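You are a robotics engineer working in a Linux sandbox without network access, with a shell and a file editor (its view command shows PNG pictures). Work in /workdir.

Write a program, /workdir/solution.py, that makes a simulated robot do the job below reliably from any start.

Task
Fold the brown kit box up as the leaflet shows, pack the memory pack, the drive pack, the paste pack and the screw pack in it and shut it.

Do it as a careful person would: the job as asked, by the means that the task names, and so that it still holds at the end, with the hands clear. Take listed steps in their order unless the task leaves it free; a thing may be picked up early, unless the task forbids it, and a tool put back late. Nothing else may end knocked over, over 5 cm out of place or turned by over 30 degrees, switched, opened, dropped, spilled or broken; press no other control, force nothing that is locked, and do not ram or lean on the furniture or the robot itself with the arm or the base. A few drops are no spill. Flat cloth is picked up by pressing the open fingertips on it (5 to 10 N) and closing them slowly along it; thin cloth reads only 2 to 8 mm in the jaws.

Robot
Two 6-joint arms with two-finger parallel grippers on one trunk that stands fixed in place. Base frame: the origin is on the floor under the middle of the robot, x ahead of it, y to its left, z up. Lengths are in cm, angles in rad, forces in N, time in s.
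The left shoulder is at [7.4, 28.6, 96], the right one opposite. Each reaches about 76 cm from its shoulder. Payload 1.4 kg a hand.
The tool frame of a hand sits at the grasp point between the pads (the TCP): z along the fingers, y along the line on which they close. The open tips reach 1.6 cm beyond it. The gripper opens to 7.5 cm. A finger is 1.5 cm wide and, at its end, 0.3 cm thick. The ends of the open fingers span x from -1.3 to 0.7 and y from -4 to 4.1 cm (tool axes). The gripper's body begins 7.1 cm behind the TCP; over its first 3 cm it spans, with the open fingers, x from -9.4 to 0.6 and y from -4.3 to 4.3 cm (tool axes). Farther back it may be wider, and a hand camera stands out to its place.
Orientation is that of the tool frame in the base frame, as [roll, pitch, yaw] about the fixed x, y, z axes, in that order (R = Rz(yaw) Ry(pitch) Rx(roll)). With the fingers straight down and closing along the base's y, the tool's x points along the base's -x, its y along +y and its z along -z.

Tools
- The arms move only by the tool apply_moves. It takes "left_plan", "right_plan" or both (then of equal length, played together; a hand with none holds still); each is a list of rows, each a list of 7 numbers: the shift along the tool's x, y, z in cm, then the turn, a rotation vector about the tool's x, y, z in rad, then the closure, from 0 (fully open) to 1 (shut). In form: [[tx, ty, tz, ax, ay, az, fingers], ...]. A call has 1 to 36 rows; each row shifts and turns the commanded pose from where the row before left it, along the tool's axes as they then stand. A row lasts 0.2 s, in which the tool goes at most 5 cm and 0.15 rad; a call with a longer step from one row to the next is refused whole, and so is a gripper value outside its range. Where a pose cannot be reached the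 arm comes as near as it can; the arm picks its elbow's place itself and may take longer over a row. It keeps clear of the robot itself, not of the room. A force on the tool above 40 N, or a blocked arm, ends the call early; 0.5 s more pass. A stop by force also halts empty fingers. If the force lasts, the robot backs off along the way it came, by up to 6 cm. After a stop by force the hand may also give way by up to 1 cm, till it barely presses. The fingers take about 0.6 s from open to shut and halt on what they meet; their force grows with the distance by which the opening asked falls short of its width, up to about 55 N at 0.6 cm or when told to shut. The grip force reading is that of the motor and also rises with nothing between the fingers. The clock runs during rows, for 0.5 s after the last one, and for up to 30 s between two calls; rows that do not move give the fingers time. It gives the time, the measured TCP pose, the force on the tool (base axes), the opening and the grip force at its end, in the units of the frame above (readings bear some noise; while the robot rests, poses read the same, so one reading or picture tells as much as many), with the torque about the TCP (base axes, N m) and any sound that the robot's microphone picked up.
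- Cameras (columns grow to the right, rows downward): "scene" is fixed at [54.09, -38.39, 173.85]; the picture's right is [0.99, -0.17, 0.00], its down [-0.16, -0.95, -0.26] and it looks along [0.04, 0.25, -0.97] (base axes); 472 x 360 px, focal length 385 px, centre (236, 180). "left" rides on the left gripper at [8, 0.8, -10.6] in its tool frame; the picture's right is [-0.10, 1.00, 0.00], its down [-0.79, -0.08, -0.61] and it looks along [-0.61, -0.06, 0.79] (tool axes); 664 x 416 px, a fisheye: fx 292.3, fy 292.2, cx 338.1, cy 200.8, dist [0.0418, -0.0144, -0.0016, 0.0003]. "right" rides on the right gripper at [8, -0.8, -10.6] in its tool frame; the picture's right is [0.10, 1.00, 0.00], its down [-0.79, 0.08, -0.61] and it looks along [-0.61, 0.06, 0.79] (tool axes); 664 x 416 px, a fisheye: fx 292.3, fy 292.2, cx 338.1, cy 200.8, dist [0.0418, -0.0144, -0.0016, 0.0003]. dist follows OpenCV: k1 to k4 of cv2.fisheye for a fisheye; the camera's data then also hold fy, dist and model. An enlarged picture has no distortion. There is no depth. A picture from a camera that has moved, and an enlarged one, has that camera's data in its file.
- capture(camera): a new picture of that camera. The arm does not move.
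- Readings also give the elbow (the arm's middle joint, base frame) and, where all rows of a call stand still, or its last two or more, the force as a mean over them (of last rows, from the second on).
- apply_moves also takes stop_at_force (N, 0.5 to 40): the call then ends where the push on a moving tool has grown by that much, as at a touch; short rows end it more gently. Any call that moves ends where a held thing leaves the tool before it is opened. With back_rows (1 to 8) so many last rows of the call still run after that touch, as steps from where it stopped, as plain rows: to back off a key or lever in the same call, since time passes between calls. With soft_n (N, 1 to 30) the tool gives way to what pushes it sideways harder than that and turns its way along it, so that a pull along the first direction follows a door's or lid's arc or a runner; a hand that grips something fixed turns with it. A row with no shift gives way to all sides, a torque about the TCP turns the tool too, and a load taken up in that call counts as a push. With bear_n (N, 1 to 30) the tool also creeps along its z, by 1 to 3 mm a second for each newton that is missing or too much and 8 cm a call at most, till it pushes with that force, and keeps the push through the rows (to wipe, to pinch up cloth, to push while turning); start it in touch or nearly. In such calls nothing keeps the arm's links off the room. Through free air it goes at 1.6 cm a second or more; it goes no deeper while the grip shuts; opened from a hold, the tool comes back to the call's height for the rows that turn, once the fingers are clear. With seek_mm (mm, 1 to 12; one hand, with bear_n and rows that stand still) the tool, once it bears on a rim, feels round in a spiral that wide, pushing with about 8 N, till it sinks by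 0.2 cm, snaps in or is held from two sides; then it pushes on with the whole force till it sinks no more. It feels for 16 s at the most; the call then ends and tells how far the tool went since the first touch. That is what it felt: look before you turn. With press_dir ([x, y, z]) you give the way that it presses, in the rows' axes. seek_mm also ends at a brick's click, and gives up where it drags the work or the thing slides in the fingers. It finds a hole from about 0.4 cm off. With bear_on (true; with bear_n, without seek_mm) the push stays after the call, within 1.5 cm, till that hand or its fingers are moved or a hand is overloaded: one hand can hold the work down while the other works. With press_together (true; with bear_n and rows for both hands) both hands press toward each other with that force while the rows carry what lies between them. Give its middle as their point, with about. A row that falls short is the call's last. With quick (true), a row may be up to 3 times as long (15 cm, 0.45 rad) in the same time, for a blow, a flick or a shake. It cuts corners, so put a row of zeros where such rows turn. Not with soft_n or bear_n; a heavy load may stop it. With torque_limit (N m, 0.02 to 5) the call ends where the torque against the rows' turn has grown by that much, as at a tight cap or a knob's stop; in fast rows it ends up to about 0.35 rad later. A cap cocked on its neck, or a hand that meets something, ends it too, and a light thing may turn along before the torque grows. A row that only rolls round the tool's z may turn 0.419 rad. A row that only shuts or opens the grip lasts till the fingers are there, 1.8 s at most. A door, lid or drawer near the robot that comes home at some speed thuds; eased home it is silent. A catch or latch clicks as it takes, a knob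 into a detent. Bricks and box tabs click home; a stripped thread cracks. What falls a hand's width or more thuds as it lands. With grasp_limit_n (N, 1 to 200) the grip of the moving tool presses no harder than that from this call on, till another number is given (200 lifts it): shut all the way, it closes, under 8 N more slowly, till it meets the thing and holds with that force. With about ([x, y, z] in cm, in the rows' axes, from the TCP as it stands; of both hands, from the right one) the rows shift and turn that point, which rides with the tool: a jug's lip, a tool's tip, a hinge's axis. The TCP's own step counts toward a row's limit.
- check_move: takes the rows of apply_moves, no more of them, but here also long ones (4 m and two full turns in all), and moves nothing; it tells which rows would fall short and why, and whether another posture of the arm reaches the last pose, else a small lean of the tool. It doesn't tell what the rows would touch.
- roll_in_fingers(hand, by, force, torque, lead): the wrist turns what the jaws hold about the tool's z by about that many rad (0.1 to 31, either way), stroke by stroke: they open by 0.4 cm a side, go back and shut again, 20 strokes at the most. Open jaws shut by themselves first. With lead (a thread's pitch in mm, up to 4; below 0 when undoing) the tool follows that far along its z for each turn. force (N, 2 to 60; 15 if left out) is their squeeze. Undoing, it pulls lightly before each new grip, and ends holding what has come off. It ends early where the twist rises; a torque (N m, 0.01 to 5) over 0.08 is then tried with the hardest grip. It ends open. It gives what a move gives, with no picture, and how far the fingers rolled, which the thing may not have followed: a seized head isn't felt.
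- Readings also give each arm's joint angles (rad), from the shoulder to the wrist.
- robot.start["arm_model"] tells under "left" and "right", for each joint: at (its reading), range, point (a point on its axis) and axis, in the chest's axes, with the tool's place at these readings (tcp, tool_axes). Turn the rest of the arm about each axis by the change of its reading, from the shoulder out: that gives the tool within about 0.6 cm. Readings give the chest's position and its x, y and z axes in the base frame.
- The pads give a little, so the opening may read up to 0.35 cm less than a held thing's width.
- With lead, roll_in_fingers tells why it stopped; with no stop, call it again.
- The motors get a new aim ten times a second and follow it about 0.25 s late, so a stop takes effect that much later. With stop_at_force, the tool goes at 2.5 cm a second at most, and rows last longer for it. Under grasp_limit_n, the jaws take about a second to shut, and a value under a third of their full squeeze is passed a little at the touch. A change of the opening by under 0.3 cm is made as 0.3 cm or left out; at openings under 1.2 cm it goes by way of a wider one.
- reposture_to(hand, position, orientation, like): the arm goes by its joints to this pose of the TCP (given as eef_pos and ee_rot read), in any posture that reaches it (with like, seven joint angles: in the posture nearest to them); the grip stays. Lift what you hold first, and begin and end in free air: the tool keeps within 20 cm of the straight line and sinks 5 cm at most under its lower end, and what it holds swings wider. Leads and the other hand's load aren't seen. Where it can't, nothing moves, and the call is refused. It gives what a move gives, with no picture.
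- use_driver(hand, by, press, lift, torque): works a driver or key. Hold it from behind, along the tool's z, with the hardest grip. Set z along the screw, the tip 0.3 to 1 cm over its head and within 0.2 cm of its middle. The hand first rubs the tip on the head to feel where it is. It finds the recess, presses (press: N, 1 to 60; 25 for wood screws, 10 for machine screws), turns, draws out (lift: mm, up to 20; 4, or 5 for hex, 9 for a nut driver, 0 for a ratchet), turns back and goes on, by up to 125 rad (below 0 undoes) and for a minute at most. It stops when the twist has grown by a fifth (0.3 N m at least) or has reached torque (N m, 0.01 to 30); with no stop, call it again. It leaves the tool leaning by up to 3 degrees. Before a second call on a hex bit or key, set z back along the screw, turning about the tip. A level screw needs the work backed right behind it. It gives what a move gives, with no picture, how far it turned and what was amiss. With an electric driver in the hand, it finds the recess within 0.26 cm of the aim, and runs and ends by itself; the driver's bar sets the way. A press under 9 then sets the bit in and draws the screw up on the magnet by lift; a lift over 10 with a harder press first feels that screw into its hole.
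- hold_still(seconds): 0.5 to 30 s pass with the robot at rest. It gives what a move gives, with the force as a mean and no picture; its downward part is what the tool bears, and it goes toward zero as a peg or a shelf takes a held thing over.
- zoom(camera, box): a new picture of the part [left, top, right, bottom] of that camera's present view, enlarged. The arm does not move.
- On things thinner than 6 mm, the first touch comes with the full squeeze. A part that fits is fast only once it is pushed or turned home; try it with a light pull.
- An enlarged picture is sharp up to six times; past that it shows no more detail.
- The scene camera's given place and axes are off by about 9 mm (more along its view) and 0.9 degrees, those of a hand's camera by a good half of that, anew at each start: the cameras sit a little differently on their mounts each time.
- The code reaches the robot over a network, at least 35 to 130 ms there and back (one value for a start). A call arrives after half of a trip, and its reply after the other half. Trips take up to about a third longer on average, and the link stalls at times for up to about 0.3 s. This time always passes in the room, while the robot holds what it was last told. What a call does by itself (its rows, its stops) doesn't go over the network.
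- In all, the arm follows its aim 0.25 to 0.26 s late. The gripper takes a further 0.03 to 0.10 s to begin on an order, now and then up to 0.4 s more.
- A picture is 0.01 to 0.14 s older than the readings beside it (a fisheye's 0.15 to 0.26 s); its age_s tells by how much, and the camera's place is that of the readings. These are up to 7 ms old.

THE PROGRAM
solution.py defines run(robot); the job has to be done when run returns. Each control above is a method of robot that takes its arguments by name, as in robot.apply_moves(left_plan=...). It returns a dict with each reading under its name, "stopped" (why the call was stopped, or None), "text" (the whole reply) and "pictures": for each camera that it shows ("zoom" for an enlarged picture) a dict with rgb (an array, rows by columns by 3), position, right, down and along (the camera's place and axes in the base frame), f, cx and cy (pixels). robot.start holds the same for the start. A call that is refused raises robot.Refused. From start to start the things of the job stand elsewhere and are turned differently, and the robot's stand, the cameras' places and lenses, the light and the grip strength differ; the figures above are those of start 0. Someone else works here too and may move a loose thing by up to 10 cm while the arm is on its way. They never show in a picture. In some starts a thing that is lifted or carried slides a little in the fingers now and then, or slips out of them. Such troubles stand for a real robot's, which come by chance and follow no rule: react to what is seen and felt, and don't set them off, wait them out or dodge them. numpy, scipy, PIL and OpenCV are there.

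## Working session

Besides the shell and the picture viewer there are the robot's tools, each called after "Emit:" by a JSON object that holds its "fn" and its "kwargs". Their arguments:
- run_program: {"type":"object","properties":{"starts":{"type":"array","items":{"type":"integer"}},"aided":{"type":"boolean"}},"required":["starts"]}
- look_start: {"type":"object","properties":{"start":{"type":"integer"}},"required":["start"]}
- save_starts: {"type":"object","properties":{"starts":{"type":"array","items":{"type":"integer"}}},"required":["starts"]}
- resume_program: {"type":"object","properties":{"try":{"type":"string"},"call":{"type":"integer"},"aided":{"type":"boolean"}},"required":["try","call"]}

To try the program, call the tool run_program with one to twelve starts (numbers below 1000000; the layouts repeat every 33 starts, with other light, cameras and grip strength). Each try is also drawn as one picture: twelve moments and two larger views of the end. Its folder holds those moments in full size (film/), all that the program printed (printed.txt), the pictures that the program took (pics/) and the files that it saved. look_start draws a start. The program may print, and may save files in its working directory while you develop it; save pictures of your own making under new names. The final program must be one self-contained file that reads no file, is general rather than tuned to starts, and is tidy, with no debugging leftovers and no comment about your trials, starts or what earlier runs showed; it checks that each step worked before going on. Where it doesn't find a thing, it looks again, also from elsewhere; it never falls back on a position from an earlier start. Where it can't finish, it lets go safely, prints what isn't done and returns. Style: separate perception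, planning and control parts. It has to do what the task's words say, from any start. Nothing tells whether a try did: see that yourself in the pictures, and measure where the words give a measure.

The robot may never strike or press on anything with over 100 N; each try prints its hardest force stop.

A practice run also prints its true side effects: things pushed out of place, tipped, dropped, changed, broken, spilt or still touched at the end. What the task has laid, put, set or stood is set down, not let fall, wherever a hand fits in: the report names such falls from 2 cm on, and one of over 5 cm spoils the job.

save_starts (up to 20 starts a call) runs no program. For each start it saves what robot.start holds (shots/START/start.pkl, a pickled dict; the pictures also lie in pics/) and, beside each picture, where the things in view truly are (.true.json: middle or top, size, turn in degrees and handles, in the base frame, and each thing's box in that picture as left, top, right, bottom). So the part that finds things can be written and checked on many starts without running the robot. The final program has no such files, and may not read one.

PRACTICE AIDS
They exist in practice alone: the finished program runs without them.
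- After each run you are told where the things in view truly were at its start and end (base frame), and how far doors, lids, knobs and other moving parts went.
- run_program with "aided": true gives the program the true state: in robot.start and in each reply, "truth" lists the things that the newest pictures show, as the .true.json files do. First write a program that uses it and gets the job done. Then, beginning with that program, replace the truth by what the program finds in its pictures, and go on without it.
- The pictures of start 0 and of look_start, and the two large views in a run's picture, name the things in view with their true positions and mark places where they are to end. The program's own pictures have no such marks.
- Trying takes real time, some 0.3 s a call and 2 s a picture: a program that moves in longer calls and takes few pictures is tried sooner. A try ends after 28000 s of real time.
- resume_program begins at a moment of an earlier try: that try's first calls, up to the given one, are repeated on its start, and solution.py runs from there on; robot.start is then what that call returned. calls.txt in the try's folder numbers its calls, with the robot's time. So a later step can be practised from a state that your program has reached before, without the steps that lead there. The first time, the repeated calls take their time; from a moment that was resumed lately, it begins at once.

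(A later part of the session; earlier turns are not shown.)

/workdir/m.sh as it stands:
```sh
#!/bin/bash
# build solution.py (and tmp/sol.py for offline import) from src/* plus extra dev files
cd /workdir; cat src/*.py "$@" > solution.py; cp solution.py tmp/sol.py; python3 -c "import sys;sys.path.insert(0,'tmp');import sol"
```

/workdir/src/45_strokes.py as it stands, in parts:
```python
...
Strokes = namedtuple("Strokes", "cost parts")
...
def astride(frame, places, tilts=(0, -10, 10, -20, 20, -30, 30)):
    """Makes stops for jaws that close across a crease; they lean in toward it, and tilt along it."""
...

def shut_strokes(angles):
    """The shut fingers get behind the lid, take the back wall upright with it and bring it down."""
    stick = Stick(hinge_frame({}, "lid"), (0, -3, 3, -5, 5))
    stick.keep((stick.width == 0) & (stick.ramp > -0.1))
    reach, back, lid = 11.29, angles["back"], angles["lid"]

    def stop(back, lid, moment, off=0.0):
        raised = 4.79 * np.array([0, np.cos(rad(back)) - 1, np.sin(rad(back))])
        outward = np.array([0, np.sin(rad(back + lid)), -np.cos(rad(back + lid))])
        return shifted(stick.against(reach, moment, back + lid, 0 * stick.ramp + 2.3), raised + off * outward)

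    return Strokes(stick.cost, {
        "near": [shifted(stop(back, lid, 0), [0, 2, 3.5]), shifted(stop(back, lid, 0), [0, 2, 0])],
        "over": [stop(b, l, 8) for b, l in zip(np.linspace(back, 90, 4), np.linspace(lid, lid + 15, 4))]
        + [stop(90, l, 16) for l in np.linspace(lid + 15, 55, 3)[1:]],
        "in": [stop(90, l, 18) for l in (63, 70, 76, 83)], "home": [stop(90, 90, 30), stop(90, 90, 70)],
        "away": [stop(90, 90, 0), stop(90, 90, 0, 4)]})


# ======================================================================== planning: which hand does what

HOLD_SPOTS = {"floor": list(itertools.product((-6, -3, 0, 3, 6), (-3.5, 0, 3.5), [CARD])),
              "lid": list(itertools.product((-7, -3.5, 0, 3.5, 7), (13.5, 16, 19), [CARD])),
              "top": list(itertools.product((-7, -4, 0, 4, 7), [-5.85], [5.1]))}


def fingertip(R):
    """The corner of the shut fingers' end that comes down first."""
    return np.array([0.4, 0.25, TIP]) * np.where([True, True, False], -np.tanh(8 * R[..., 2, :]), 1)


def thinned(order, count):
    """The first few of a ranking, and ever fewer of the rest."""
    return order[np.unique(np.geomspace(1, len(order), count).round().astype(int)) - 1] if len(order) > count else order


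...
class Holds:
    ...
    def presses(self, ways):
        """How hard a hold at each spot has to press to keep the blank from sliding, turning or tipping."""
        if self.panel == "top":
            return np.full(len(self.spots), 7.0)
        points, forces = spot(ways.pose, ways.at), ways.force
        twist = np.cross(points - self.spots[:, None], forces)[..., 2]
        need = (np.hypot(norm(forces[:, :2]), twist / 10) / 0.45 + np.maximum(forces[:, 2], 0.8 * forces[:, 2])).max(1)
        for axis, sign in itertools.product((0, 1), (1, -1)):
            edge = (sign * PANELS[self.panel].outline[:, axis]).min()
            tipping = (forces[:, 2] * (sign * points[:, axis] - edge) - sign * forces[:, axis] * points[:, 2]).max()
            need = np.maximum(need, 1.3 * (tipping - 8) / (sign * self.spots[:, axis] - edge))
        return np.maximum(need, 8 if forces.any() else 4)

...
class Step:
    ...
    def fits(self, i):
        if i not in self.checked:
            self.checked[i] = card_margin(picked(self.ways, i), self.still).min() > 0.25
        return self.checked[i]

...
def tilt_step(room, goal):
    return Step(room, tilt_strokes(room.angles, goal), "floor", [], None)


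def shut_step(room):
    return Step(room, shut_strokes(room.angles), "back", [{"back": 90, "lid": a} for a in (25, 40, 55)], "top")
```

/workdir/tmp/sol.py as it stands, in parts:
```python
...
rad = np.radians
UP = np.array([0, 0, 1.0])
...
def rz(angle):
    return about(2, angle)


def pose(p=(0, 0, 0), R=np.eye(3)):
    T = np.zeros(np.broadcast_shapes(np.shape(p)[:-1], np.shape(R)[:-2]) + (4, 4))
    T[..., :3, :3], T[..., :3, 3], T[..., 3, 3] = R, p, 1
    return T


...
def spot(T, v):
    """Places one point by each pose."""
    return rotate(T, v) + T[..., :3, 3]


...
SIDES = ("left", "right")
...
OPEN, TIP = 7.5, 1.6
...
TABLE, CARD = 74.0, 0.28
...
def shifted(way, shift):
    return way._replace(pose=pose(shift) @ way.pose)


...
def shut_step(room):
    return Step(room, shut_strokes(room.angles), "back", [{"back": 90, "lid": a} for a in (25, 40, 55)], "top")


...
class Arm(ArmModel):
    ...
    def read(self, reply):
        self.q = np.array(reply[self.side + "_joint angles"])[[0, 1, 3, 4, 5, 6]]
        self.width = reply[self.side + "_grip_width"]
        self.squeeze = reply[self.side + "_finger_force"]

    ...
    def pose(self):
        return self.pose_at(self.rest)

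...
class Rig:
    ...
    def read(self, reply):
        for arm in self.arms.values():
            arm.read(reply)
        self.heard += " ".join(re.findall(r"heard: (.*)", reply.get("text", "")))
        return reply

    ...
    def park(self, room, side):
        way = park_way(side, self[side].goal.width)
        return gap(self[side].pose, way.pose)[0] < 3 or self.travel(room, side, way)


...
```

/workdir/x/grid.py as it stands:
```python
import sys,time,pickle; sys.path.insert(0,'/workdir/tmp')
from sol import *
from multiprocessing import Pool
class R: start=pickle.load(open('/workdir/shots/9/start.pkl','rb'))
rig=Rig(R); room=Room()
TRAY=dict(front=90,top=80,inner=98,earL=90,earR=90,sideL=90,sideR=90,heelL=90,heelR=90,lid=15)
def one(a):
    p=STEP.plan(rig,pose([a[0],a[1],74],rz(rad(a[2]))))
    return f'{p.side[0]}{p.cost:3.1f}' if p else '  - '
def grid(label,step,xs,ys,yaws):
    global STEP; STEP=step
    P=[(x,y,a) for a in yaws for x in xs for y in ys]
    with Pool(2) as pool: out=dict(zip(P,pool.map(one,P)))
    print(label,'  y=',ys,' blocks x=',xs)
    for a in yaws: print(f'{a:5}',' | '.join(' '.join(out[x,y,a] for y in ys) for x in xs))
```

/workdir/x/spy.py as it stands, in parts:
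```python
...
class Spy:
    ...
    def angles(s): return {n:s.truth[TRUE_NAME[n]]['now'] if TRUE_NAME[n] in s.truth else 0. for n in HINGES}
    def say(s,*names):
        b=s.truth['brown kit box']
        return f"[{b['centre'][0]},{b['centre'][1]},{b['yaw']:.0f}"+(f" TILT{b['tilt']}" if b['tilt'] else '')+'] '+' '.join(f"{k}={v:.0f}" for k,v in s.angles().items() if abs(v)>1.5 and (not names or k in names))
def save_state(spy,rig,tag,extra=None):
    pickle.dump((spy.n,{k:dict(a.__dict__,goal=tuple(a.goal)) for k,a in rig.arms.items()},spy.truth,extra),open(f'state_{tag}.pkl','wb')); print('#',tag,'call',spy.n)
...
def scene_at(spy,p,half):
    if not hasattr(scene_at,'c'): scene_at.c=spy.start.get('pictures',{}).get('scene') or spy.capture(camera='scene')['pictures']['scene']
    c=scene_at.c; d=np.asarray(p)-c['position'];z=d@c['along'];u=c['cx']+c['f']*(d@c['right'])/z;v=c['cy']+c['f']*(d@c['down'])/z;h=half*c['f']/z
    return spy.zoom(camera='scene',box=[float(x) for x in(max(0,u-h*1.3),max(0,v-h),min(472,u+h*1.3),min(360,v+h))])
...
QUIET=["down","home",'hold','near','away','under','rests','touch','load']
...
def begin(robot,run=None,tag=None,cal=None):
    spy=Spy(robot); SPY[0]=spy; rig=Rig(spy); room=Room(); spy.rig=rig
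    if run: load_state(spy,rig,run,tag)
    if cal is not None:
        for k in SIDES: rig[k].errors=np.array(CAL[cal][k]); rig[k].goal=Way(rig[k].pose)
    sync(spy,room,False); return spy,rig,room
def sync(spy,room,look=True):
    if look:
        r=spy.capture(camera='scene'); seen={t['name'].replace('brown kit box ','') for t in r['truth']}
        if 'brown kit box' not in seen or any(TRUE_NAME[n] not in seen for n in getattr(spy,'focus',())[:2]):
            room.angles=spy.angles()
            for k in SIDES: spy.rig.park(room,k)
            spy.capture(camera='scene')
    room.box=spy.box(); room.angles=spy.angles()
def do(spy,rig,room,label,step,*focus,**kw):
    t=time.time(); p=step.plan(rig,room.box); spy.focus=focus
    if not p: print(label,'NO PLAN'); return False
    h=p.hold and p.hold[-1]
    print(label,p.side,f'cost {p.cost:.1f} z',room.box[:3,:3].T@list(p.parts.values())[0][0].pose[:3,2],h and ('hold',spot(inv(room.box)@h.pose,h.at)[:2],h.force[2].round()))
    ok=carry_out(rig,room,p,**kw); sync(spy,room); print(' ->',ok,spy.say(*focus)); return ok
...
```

Emit:
{"fn": "resume_program", "kwargs": {"try": "055_start9", "call": 350, "aided": true}}

```text
start 9: the program ran to its end; ended at 840 s after 51 calls; force stops 0; side effects: none; picture: runs/056_start9/film.png
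truly, at the start (base frame, cm): brown kit box middle [45.8, 12.2, 74.1], turned -29.0 degrees; memory pack middle [63.8, -6.5, 75.2], turned -46.0 degrees; brown kit box inside top [45.9, 12.3, 74.3], turned -29.0 degrees; drive pack middle [68.8, -1.6, 75.2], turned -46.0 degrees; paste pack middle [58.7, -11.3, 75.3], turned -46.0 degrees; screw pack middle [53.8, -15.9, 75.3], turned -46.0 degrees; brown kit box left front ear middle [31.5, 10.2, 74.1], turned to -0.0 degrees (shut 90.0, open 0.0); brown kit box left side middle [35.8, 17.8, 74.1], turned to 0.0 degrees (shut 90.0, open 0.0); brown kit box front wall middle [41.7, 4.7, 74.1], turned to -0.0 degrees (shut 90.0, open 0.0); brown kit box wall top middle [40.3, 2.3, 74.1], turned to -0.0 degrees (shut 90.0, open 0.0); brown kit box inner wall middle [39.0, -0.1, 74.1], turned to -0.0 degrees (shut 90.0, open 0.0); brown kit box left back ear middle [39.9, 25.2, 74.1], turned to 0.0 degrees (shut 90.0, open 0.0); brown kit box back wall middle [50.0, 19.7, 74.1], turned to -0.0 degrees (shut 90.0, open 0.0); brown kit box right front ear middle [51.7, -1.1, 74.1], turned to -0.0 degrees (shut 90.0, open 0.0); brown kit box left lid wing middle [45.0, 32.0, 74.1], turned to 0.0 degrees (shut 90.0, open 0.0); brown kit box right side middle [55.9, 6.5, 74.1], turned to 0.0 degrees (shut 90.0, open 0.0)
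truly, at the end (base frame, cm): brown kit box middle [34.0, 9.3, 74.2], turned -22.0 degrees; memory pack middle [63.8, -6.5, 75.2], turned -46.0 degrees; brown kit box inside top [34.1, 9.5, 74.3], turned -22.0 degrees; drive pack middle [68.8, -1.6, 75.2], turned -46.0 degrees; paste pack middle [58.7, -11.3, 75.3], turned -46.0 degrees; screw pack middle [53.8, -15.9, 75.3], turned -46.0 degrees; brown kit box right side middle [42.5, 5.9, 76.6], turned to 89.3 degrees (shut 90.0, open 0.0); brown kit box right back ear middle [42.2, 12.3, 76.6], turned to 90.0 degrees (shut 90.0, open 0.0); brown kit box wall top middle [31.8, 3.9, 79.0], turned to 80.6 degrees (shut 90.0, open 0.0); brown kit box front wall middle [31.7, 3.6, 76.6], turned to 89.5 degrees (shut 90.0, open 0.0); brown kit box right lid wing middle [46.8, 18.3, 82.1], turned to 94.1 degrees (shut 90.0, open 0.0); brown kit box back wall middle [37.0, 17.0, 75.4], turned to 30.4 degrees (shut 90.0, open 0.0); brown kit box lid middle [39.2, 22.5, 80.7], turned to 16.4 degrees (shut 90.0, open 0.0); brown kit box left back ear middle [30.1, 17.1, 76.6], turned to 90.8 degrees (shut 90.0, open 0.0); brown kit box left side middle [25.5, 12.7, 76.6], turned to 89.5 degrees (shut 90.0, open 0.0); brown kit box lid flap middle [40.0, 24.5, 85.9], turned to 100.5 degrees (shut 90.0, open 0.0)
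truly, parts that move: brown kit box left front ear turns from 90 (shut) to 0 (open) degrees: -0 at the start, -0 to -0 on the way, -0 at the end; brown kit box left side turns from 90 (shut) to 0 (open) degrees: 0 at the start, 0 to 89.5 on the way, 89.5 at the end; brown kit box front wall turns from 90 (shut) to 0 (open) degrees: -0 at the start, -0 to 89.5 on the way, 89.5 at the end; brown kit box wall top turns from 90 (shut) to 0 (open) degrees: -0 at the start, -0 to 80.6 on the way, 80.6 at the end; brown kit box inner wall turns from 90 (shut) to 0 (open) degrees: -0 at the start, -0 to -0 on the way, -0 at the end; brown kit box left back ear turns from 90 (shut) to 0 (open) degrees: 0 at the start, 0 to 91.7 on the way, 90.8 at the end; brown kit box back wall turns from 90 (shut) to 0 (open) degrees: -0 at the start, -1.4 to 64.8 on the way, 30.4 at the end; brown kit box right front ear turns from 90 (shut) to 0 (open) degrees: -0 at the start, -0 to -0 on the way, -0 at the end
drag True {'right': [9.0, -0.0]} True 0.0s (32, 5, -20) -> [31.9,5.1,-20] lid=15 sideL=90 sideR=89
flap left cost 2.1 z [-0.   -0.37 -0.93] ('hold', array([-3.5, 13.5]), np.float64(-13.0))
 over m 0.1,-0.0,0.1 f 0.2,-1.2,-3.7 [32.1,5.4,-20 TILT14] flap=172
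 away m -0.1,0.1,-0.0 f 0.0,-0.2,0.2 [32.1,5.4,-20 TILT14] flap=104
 -> True [32.0,5.1,-20 TILT5] flap=103
# flap call 382
drag True {'left': [9.0, 0.0]} True 0.0s (34, 9, -20) -> [33.9,9.3,-21] lid=16 sideL=90 sideR=89
tilt left cost 1.0 z [-0.02  0.26 -0.97] None
 grip m -0.1,0.2,-0.1 f -0.2,-0.3,0.5 [33.9,9.4,-21] lid=16
 roll m -0.1,0.0,-0.2 f 0.3,0.2,-5.1 [35.2,12.9,-22 TILT65] back=65 lid=16
 drag m -0.0,0.1,0.0 f -0.0,-0.1,0.1 [34.0,9.3,-22] back=31 lid=16
 open m 0.1,0.0,-0.0 f -0.1,-0.1,0.4 [34.0,9.3,-22] back=30 lid=16
 away m 0.0,0.2,-0.0 f 0.1,-0.5,0.4 [34.0,9.3,-22] back=30 lid=16
 -> True [34.0,9.3,-22] back=30 lid=16
[34.0,9.3,-22] front=90 top=81 inner=98 back=30 lid=16 flap=100 sideL=90 earL=90 heelL=91 wingL=102 sideR=89 earR=90 heelR=90 wingR=94
# tilt call 401
```

```bash
cd /workdir; cat > x/t1.py <<'EOF'
def run(robot):
    spy,rig,room=begin(robot,'056_start9','tilt'); QUIET[:]=['near','hold']
    do(spy,rig,room,'shut',shut_step(room),'back','lid','flap','wingL','wingR',dwell=5)
    for k in SIDES: rig.park(room,k)
    sync(spy,room); print(spy.say())
    save_state(spy,rig,'shut')
    scene_at(spy,spot(room.box,[0,3,3]),13)
EOF
./m.sh x/spy.py x/t1.py
```

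```text
(no output)
```

Emit:
{"fn": "resume_program", "kwargs": {"try": "056_start9", "call": 401, "aided": true}}

```text
start 9: the program ran to its end; ended at 890 s after 28 calls; force stops 0; side effects: none; picture: runs/057_start9/film.png
truly, at the start (base frame, cm): brown kit box middle [45.8, 12.2, 74.1], turned -29.0 degrees; memory pack middle [63.8, -6.5, 75.2], turned -46.0 degrees; brown kit box inside top [45.9, 12.3, 74.3], turned -29.0 degrees; drive pack middle [68.8, -1.6, 75.2], turned -46.0 degrees; paste pack middle [58.7, -11.3, 75.3], turned -46.0 degrees; screw pack middle [53.8, -15.9, 75.3], turned -46.0 degrees; brown kit box left front ear middle [31.5, 10.2, 74.1], turned to -0.0 degrees (shut 90.0, open 0.0); brown kit box left side middle [35.8, 17.8, 74.1], turned to 0.0 degrees (shut 90.0, open 0.0); brown kit box front wall middle [41.7, 4.7, 74.1], turned to -0.0 degrees (shut 90.0, open 0.0); brown kit box wall top middle [40.3, 2.3, 74.1], turned to -0.0 degrees (shut 90.0, open 0.0); brown kit box inner wall middle [39.0, -0.1, 74.1], turned to -0.0 degrees (shut 90.0, open 0.0); brown kit box left back ear middle [39.9, 25.2, 74.1], turned to 0.0 degrees (shut 90.0, open 0.0); brown kit box back wall middle [50.0, 19.7, 74.1], turned to -0.0 degrees (shut 90.0, open 0.0); brown kit box right front ear middle [51.7, -1.1, 74.1], turned to -0.0 degrees (shut 90.0, open 0.0); brown kit box left lid wing middle [45.0, 32.0, 74.1], turned to 0.0 degrees (shut 90.0, open 0.0); brown kit box right side middle [55.9, 6.5, 74.1], turned to 0.0 degrees (shut 90.0, open 0.0)
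truly, at the end (base frame, cm): brown kit box middle [33.2, 8.0, 74.1], turned -20.0 degrees; memory pack middle [63.8, -6.5, 75.2], turned -46.0 degrees; brown kit box inside top [33.2, 8.1, 74.3], turned -20.0 degrees; drive pack middle [68.8, -1.6, 75.2], turned -46.0 degrees; paste pack middle [58.7, -11.3, 75.3], turned -46.0 degrees; screw pack middle [53.8, -15.9, 75.3], turned -46.0 degrees; brown kit box left lid wing middle [27.4, 16.5, 83.2], turned to 101.7 degrees (shut 90.0, open 0.0); brown kit box lid middle [35.8, 15.2, 83.3], turned to 54.2 degrees (shut 90.0, open 0.0); brown kit box lid flap middle [34.7, 12.2, 87.9], turned to 101.0 degrees (shut 90.0, open 0.0); brown kit box left back ear middle [29.1, 15.7, 76.6], turned to 88.9 degrees (shut 90.0, open 0.0); brown kit box back wall middle [35.8, 15.2, 76.0], turned to 50.8 degrees (shut 90.0, open 0.0); brown kit box right lid wing middle [43.3, 10.7, 83.2], turned to 94.1 degrees (shut 90.0, open 0.0); brown kit box left side middle [24.6, 11.1, 76.6], turned to 89.7 degrees (shut 90.0, open 0.0); brown kit box right back ear middle [41.3, 11.3, 76.6], turned to 88.9 degrees (shut 90.0, open 0.0); brown kit box wall top middle [31.2, 2.5, 79.0], turned to 80.6 degrees (shut 90.0, open 0.0); brown kit box inner wall middle [31.3, 2.8, 76.7], turned to 98.5 degrees (shut 90.0, open 0.0)
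truly, parts that move: brown kit box left front ear turns from 90 (shut) to 0 (open) degrees: -0 at the start, -0 to -0 on the way, -0 at the end; brown kit box left side turns from 90 (shut) to 0 (open) degrees: 0 at the start, 0 to 89.7 on the way, 89.7 at the end; brown kit box front wall turns from 90 (shut) to 0 (open) degrees: -0 at the start, -0 to 89.5 on the way, 89.5 at the end; brown kit box wall top turns from 90 (shut) to 0 (open) degrees: -0 at the start, -0 to 80.6 on the way, 80.6 at the end; brown kit box inner wall turns from 90 (shut) to 0 (open) degrees: -0 at the start, -0 to 98.5 on the way, 98.5 at the end; brown kit box left back ear turns from 90 (shut) to 0 (open) degrees: 0 at the start, 0 to 91 on the way, 88.9 at the end; brown kit box back wall turns from 90 (shut) to 0 (open) degrees: -0 at the start, -1.4 to 90.5 on the way, 50.8 at the end; brown kit box right front ear turns from 90 (shut) to 0 (open) degrees: -0 at the start, -0 to 89.6 on the way, 89.6 at the end
shut left cost 0.9 z [ 0.15 -0.09 -0.98] ('hold', array([ 7.  , -5.85]), np.float64(-7.0))
 ~ m -0.1,-0.1,0.3 f 0.1,-0.8,-1.0 [34.0,9.3,-22] back=30 lid=18 flap=100 wingL=102 wingR=94
 ~ m 0.0,-0.0,-0.1 f -0.0,-0.4,-0.4 [34.0,9.3,-22] back=30 lid=28 flap=100 wingL=102 wingR=94
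 ~ m 0.1,0.1,-0.1 f -0.2,-0.9,-0.2 [34.0,9.3,-22] back=63 lid=37 flap=100 wingL=102 wingR=94
 ~ m -0.2,0.1,-0.2 f 0.1,-0.7,-0.1 [34.0,9.3,-22] back=83 lid=42 flap=100 wingL=102 wingR=94
 ~ m -0.0,-0.1,-0.0 f 0.1,-1.0,-0.7 [34.0,9.3,-22] back=90 lid=44 flap=100 wingL=102 wingR=94
 ~ m -0.3,0.0,-0.2 f 1.0,-0.7,0.5 [34.0,9.3,-22] back=90 lid=56 flap=100 wingL=102 wingR=94
 over m -0.3,0.0,-0.2 f 1.0,-0.7,0.5 [34.0,9.3,-22] back=90 lid=56 flap=100 wingL=102 wingR=94
 ~ m 0.2,-0.2,-0.1 f -0.3,-0.3,-0.5 [34.2,8.7,-22] back=90 lid=62 flap=100 wingL=102 wingR=94
 ~ m 0.0,-0.1,-0.1 f -0.4,0.1,-0.5 [34.1,8.7,-22] back=90 lid=70 flap=100 wingL=102 wingR=94
 ~ m 0.0,0.3,-0.1 f -0.4,-0.5,-0.7 [33.5,8.6,-20] back=90 lid=75 flap=100 wingL=102 wingR=94
 ~ m -0.1,0.2,-0.0 f -0.4,-0.6,-0.9 [33.4,8.6,-20] back=90 lid=82 flap=100 wingL=102 wingR=94
 in m -0.1,0.2,-0.0 f -0.4,-0.6,-0.9 [33.4,8.6,-20] back=90 lid=82 flap=100 wingL=102 wingR=94
 home m -0.2,0.3,-0.6 f -0.6,0.3,-4.2 [33.3,8.7,-20] back=90 lid=93 flap=101 wingL=102 wingR=94
 away m 0.1,0.2,0.1 f 0.2,-0.7,-0.7 [33.2,8.0,-20] back=86 lid=80 flap=101 wingL=102 wingR=94
 -> True [33.2,8.0,-20] back=86 lid=80 flap=101 wingL=102 wingR=94
[33.2,8.0,-20] front=90 top=81 inner=98 back=51 lid=54 flap=101 sideL=90 earL=90 heelL=89 wingL=102 sideR=90 earR=90 heelR=89 wingR=94
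# shut call 428
```

```bash
cd /workdir
python3 - <<'EOF'
s=open('src/45_strokes.py').read()
a=s.index('def shut_strokes'); b=s.index('# ======================================================================== planning: which hand')
s=s[:a]+'''def shut_strokes(angles):
    """One finger takes the back wall upright and brings the lid down; the other bends the flap in behind the front wall."""
    cost, stop = astride(pose(R=rz(np.pi / 2)), (0, -2, 2, -4, 4))

    def way(angle):
        return np.array([np.cos(rad(angle)), np.sin(rad(angle))])

    def corner(back, lid):
        return [6.16, CARD / 2] + 4.79 * way(back) + 11.29 * way(back + lid)

    def on_lid(back, lid, force, width, lean=0.0, off=0.0):
        slope = max(back + lid, 90)
        tip = corner(back, lid) - np.interp(slope, [90, 130], [1.4, 2.3]) * way(slope) + (CARD / 2 + off) * way(slope - 90)
        return stop(*tip, lean, force * way(back + lid + 90), width)

    def on_flap(lid, flap, force):
        behind = corner(90, lid) - 2.3 * way(90 + lid) + CARD / 2 * way(lid)
        ahead = corner(90, lid) + 2.3 * way(90 + lid + flap) + CARD / 2 * way(lid + flap)
        x, z = behind - ahead
        return stop(*behind, np.degrees(np.arctan2(z, x)), way(180 + lid) + force * way(180 + lid + flap), np.hypot(x, z))

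    back, lid, flap = angles["back"], angles["lid"], min(angles["flap"], 90)
    first = on_lid(back, lid, 0, OPEN, off=1.0)
    rise = zip(np.linspace(back, 90, 4), np.linspace(lid, max(lid, 32), 4))
    return Strokes(cost, {
        "near": [shifted(first, 7 * UP), first],
        "over": [on_lid(b, l, 0.8, 7.0) for b, l in rise] + [on_lid(90, 50, 1, 6.5), on_lid(90, 60, 1.2, 5.8)]
        + [on_flap(l, f, 0.07 * (f - flap) + 1) for l, f in zip((62, 63, 64, 65), np.linspace(flap, 108, 4))]
        + [on_flap(l, 108, 4) for l in (69, 73, 76)] + [on_lid(90, 77, 2, 4.0, 22)],
        "in": [on_lid(90, 80, 2.5, 5.2, 15), on_lid(90, 85, 3, 5.2, 12)],
        "home": [on_lid(90, 90, 4, 5.2, 12), on_lid(90, 91, 7, 5.2, 12)],
        "away": [on_lid(90, 90, 0, 5.2, 12), on_lid(90, 90, 0, 5.2, 12, off=4)]})


'''+s[b:]
s=s.replace('''"top": list(itertools.product((-7, -4, 0, 4, 7), [-5.85], [5.1]))}''','''"top": [(-8.4, -5.85, 5.1), (8.4, -5.85, 5.1)]}''')
s=s.replace('np.full(len(self.spots), 7.0)','np.full(len(self.spots), 10.0)')
s=s.replace('''[{"back": 90, "lid": a} for a in (25, 40, 55)], "top")''','''[{"back": 90, "lid": a} for a in (25, 40, 52, 63)], "top")''')
open('src/45_strokes.py','w').write(s)
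EOF
./m.sh x/spy.py x/t1.py; cat > x/g1.py <<'EOF'
from grid import *
room.angles.update(TRAY,wingL=100,wingR=100,flap=63,back=30)
s=shut_step(room); print(len(s.holds.all.width),len(s.cost),[s.fits(i) for i in range(0,70,7)])
grid('shut',s,(26,33,40),(-5,1,7,13),(20,0,-20,-40,-60,-80,-100))
EOF
export OPENBLAS_NUM_THREADS=1; timeout 550 python3 x/g1.py
```

```text
112 70 [np.True_, np.True_, np.True_, np.True_, np.True_, np.True_, np.True_, np.True_, np.True_, np.True_]
shut   y= (-5, 1, 7, 13)  blocks x= (26, 33, 40)
   20   -    -    -    -  |   -    -    -    -  |   -    -    -    - 
    0   -    -    -    -  |   -    -    -    -  |   -    -    -    - 
  -20   -    -    -    -  |   -    -    -    -  |   -  l3.3 l2.8 l2.7
  -40   -    -    -    -  |   -    -    -    -  | l2.3 l1.8 l1.9 l2.1
  -60   -    -    -    -  |   -    -    -    -  | l2.8 l2.4 l2.3 l2.1
  -80   -    -    -    -  |   -  r4.3   -    -  |   -  l4.1 l3.7 l3.0
 -100   -    -    -    -  |   -  l3.5   -    -  | r3.8   -    -    - 
```

```bash
cd /workdir; ls; wc -l src/*.py x/*.py; cat m.sh
```

```text
b.sh
dev
m.sh
maps.py
maps2.py
mk.sh
pics
runs
sheet.py
shots
solution.py
src
start0
tmp
x
  115 src/10_geometry.py
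  241 src/20_models.py
  184 src/40_planning.py
  475 src/45_strokes.py
  102 src/47_moving.py
  209 src/50_control.py
   96 src/55_skills.py
   25 x/feas.py
    4 x/g1.py
   15 x/grid.py
   83 x/spy.py
    7 x/t1.py
   15 x/why.py
 1571 total
#!/bin/bash
# build solution.py (and tmp/sol.py for offline import) from src/* plus extra dev files
cd /workdir; cat src/*.py "$@" > solution.py; cp solution.py tmp/sol.py; python3 -c "import sys;sys.path.insert(0,'tmp');import sol"
```

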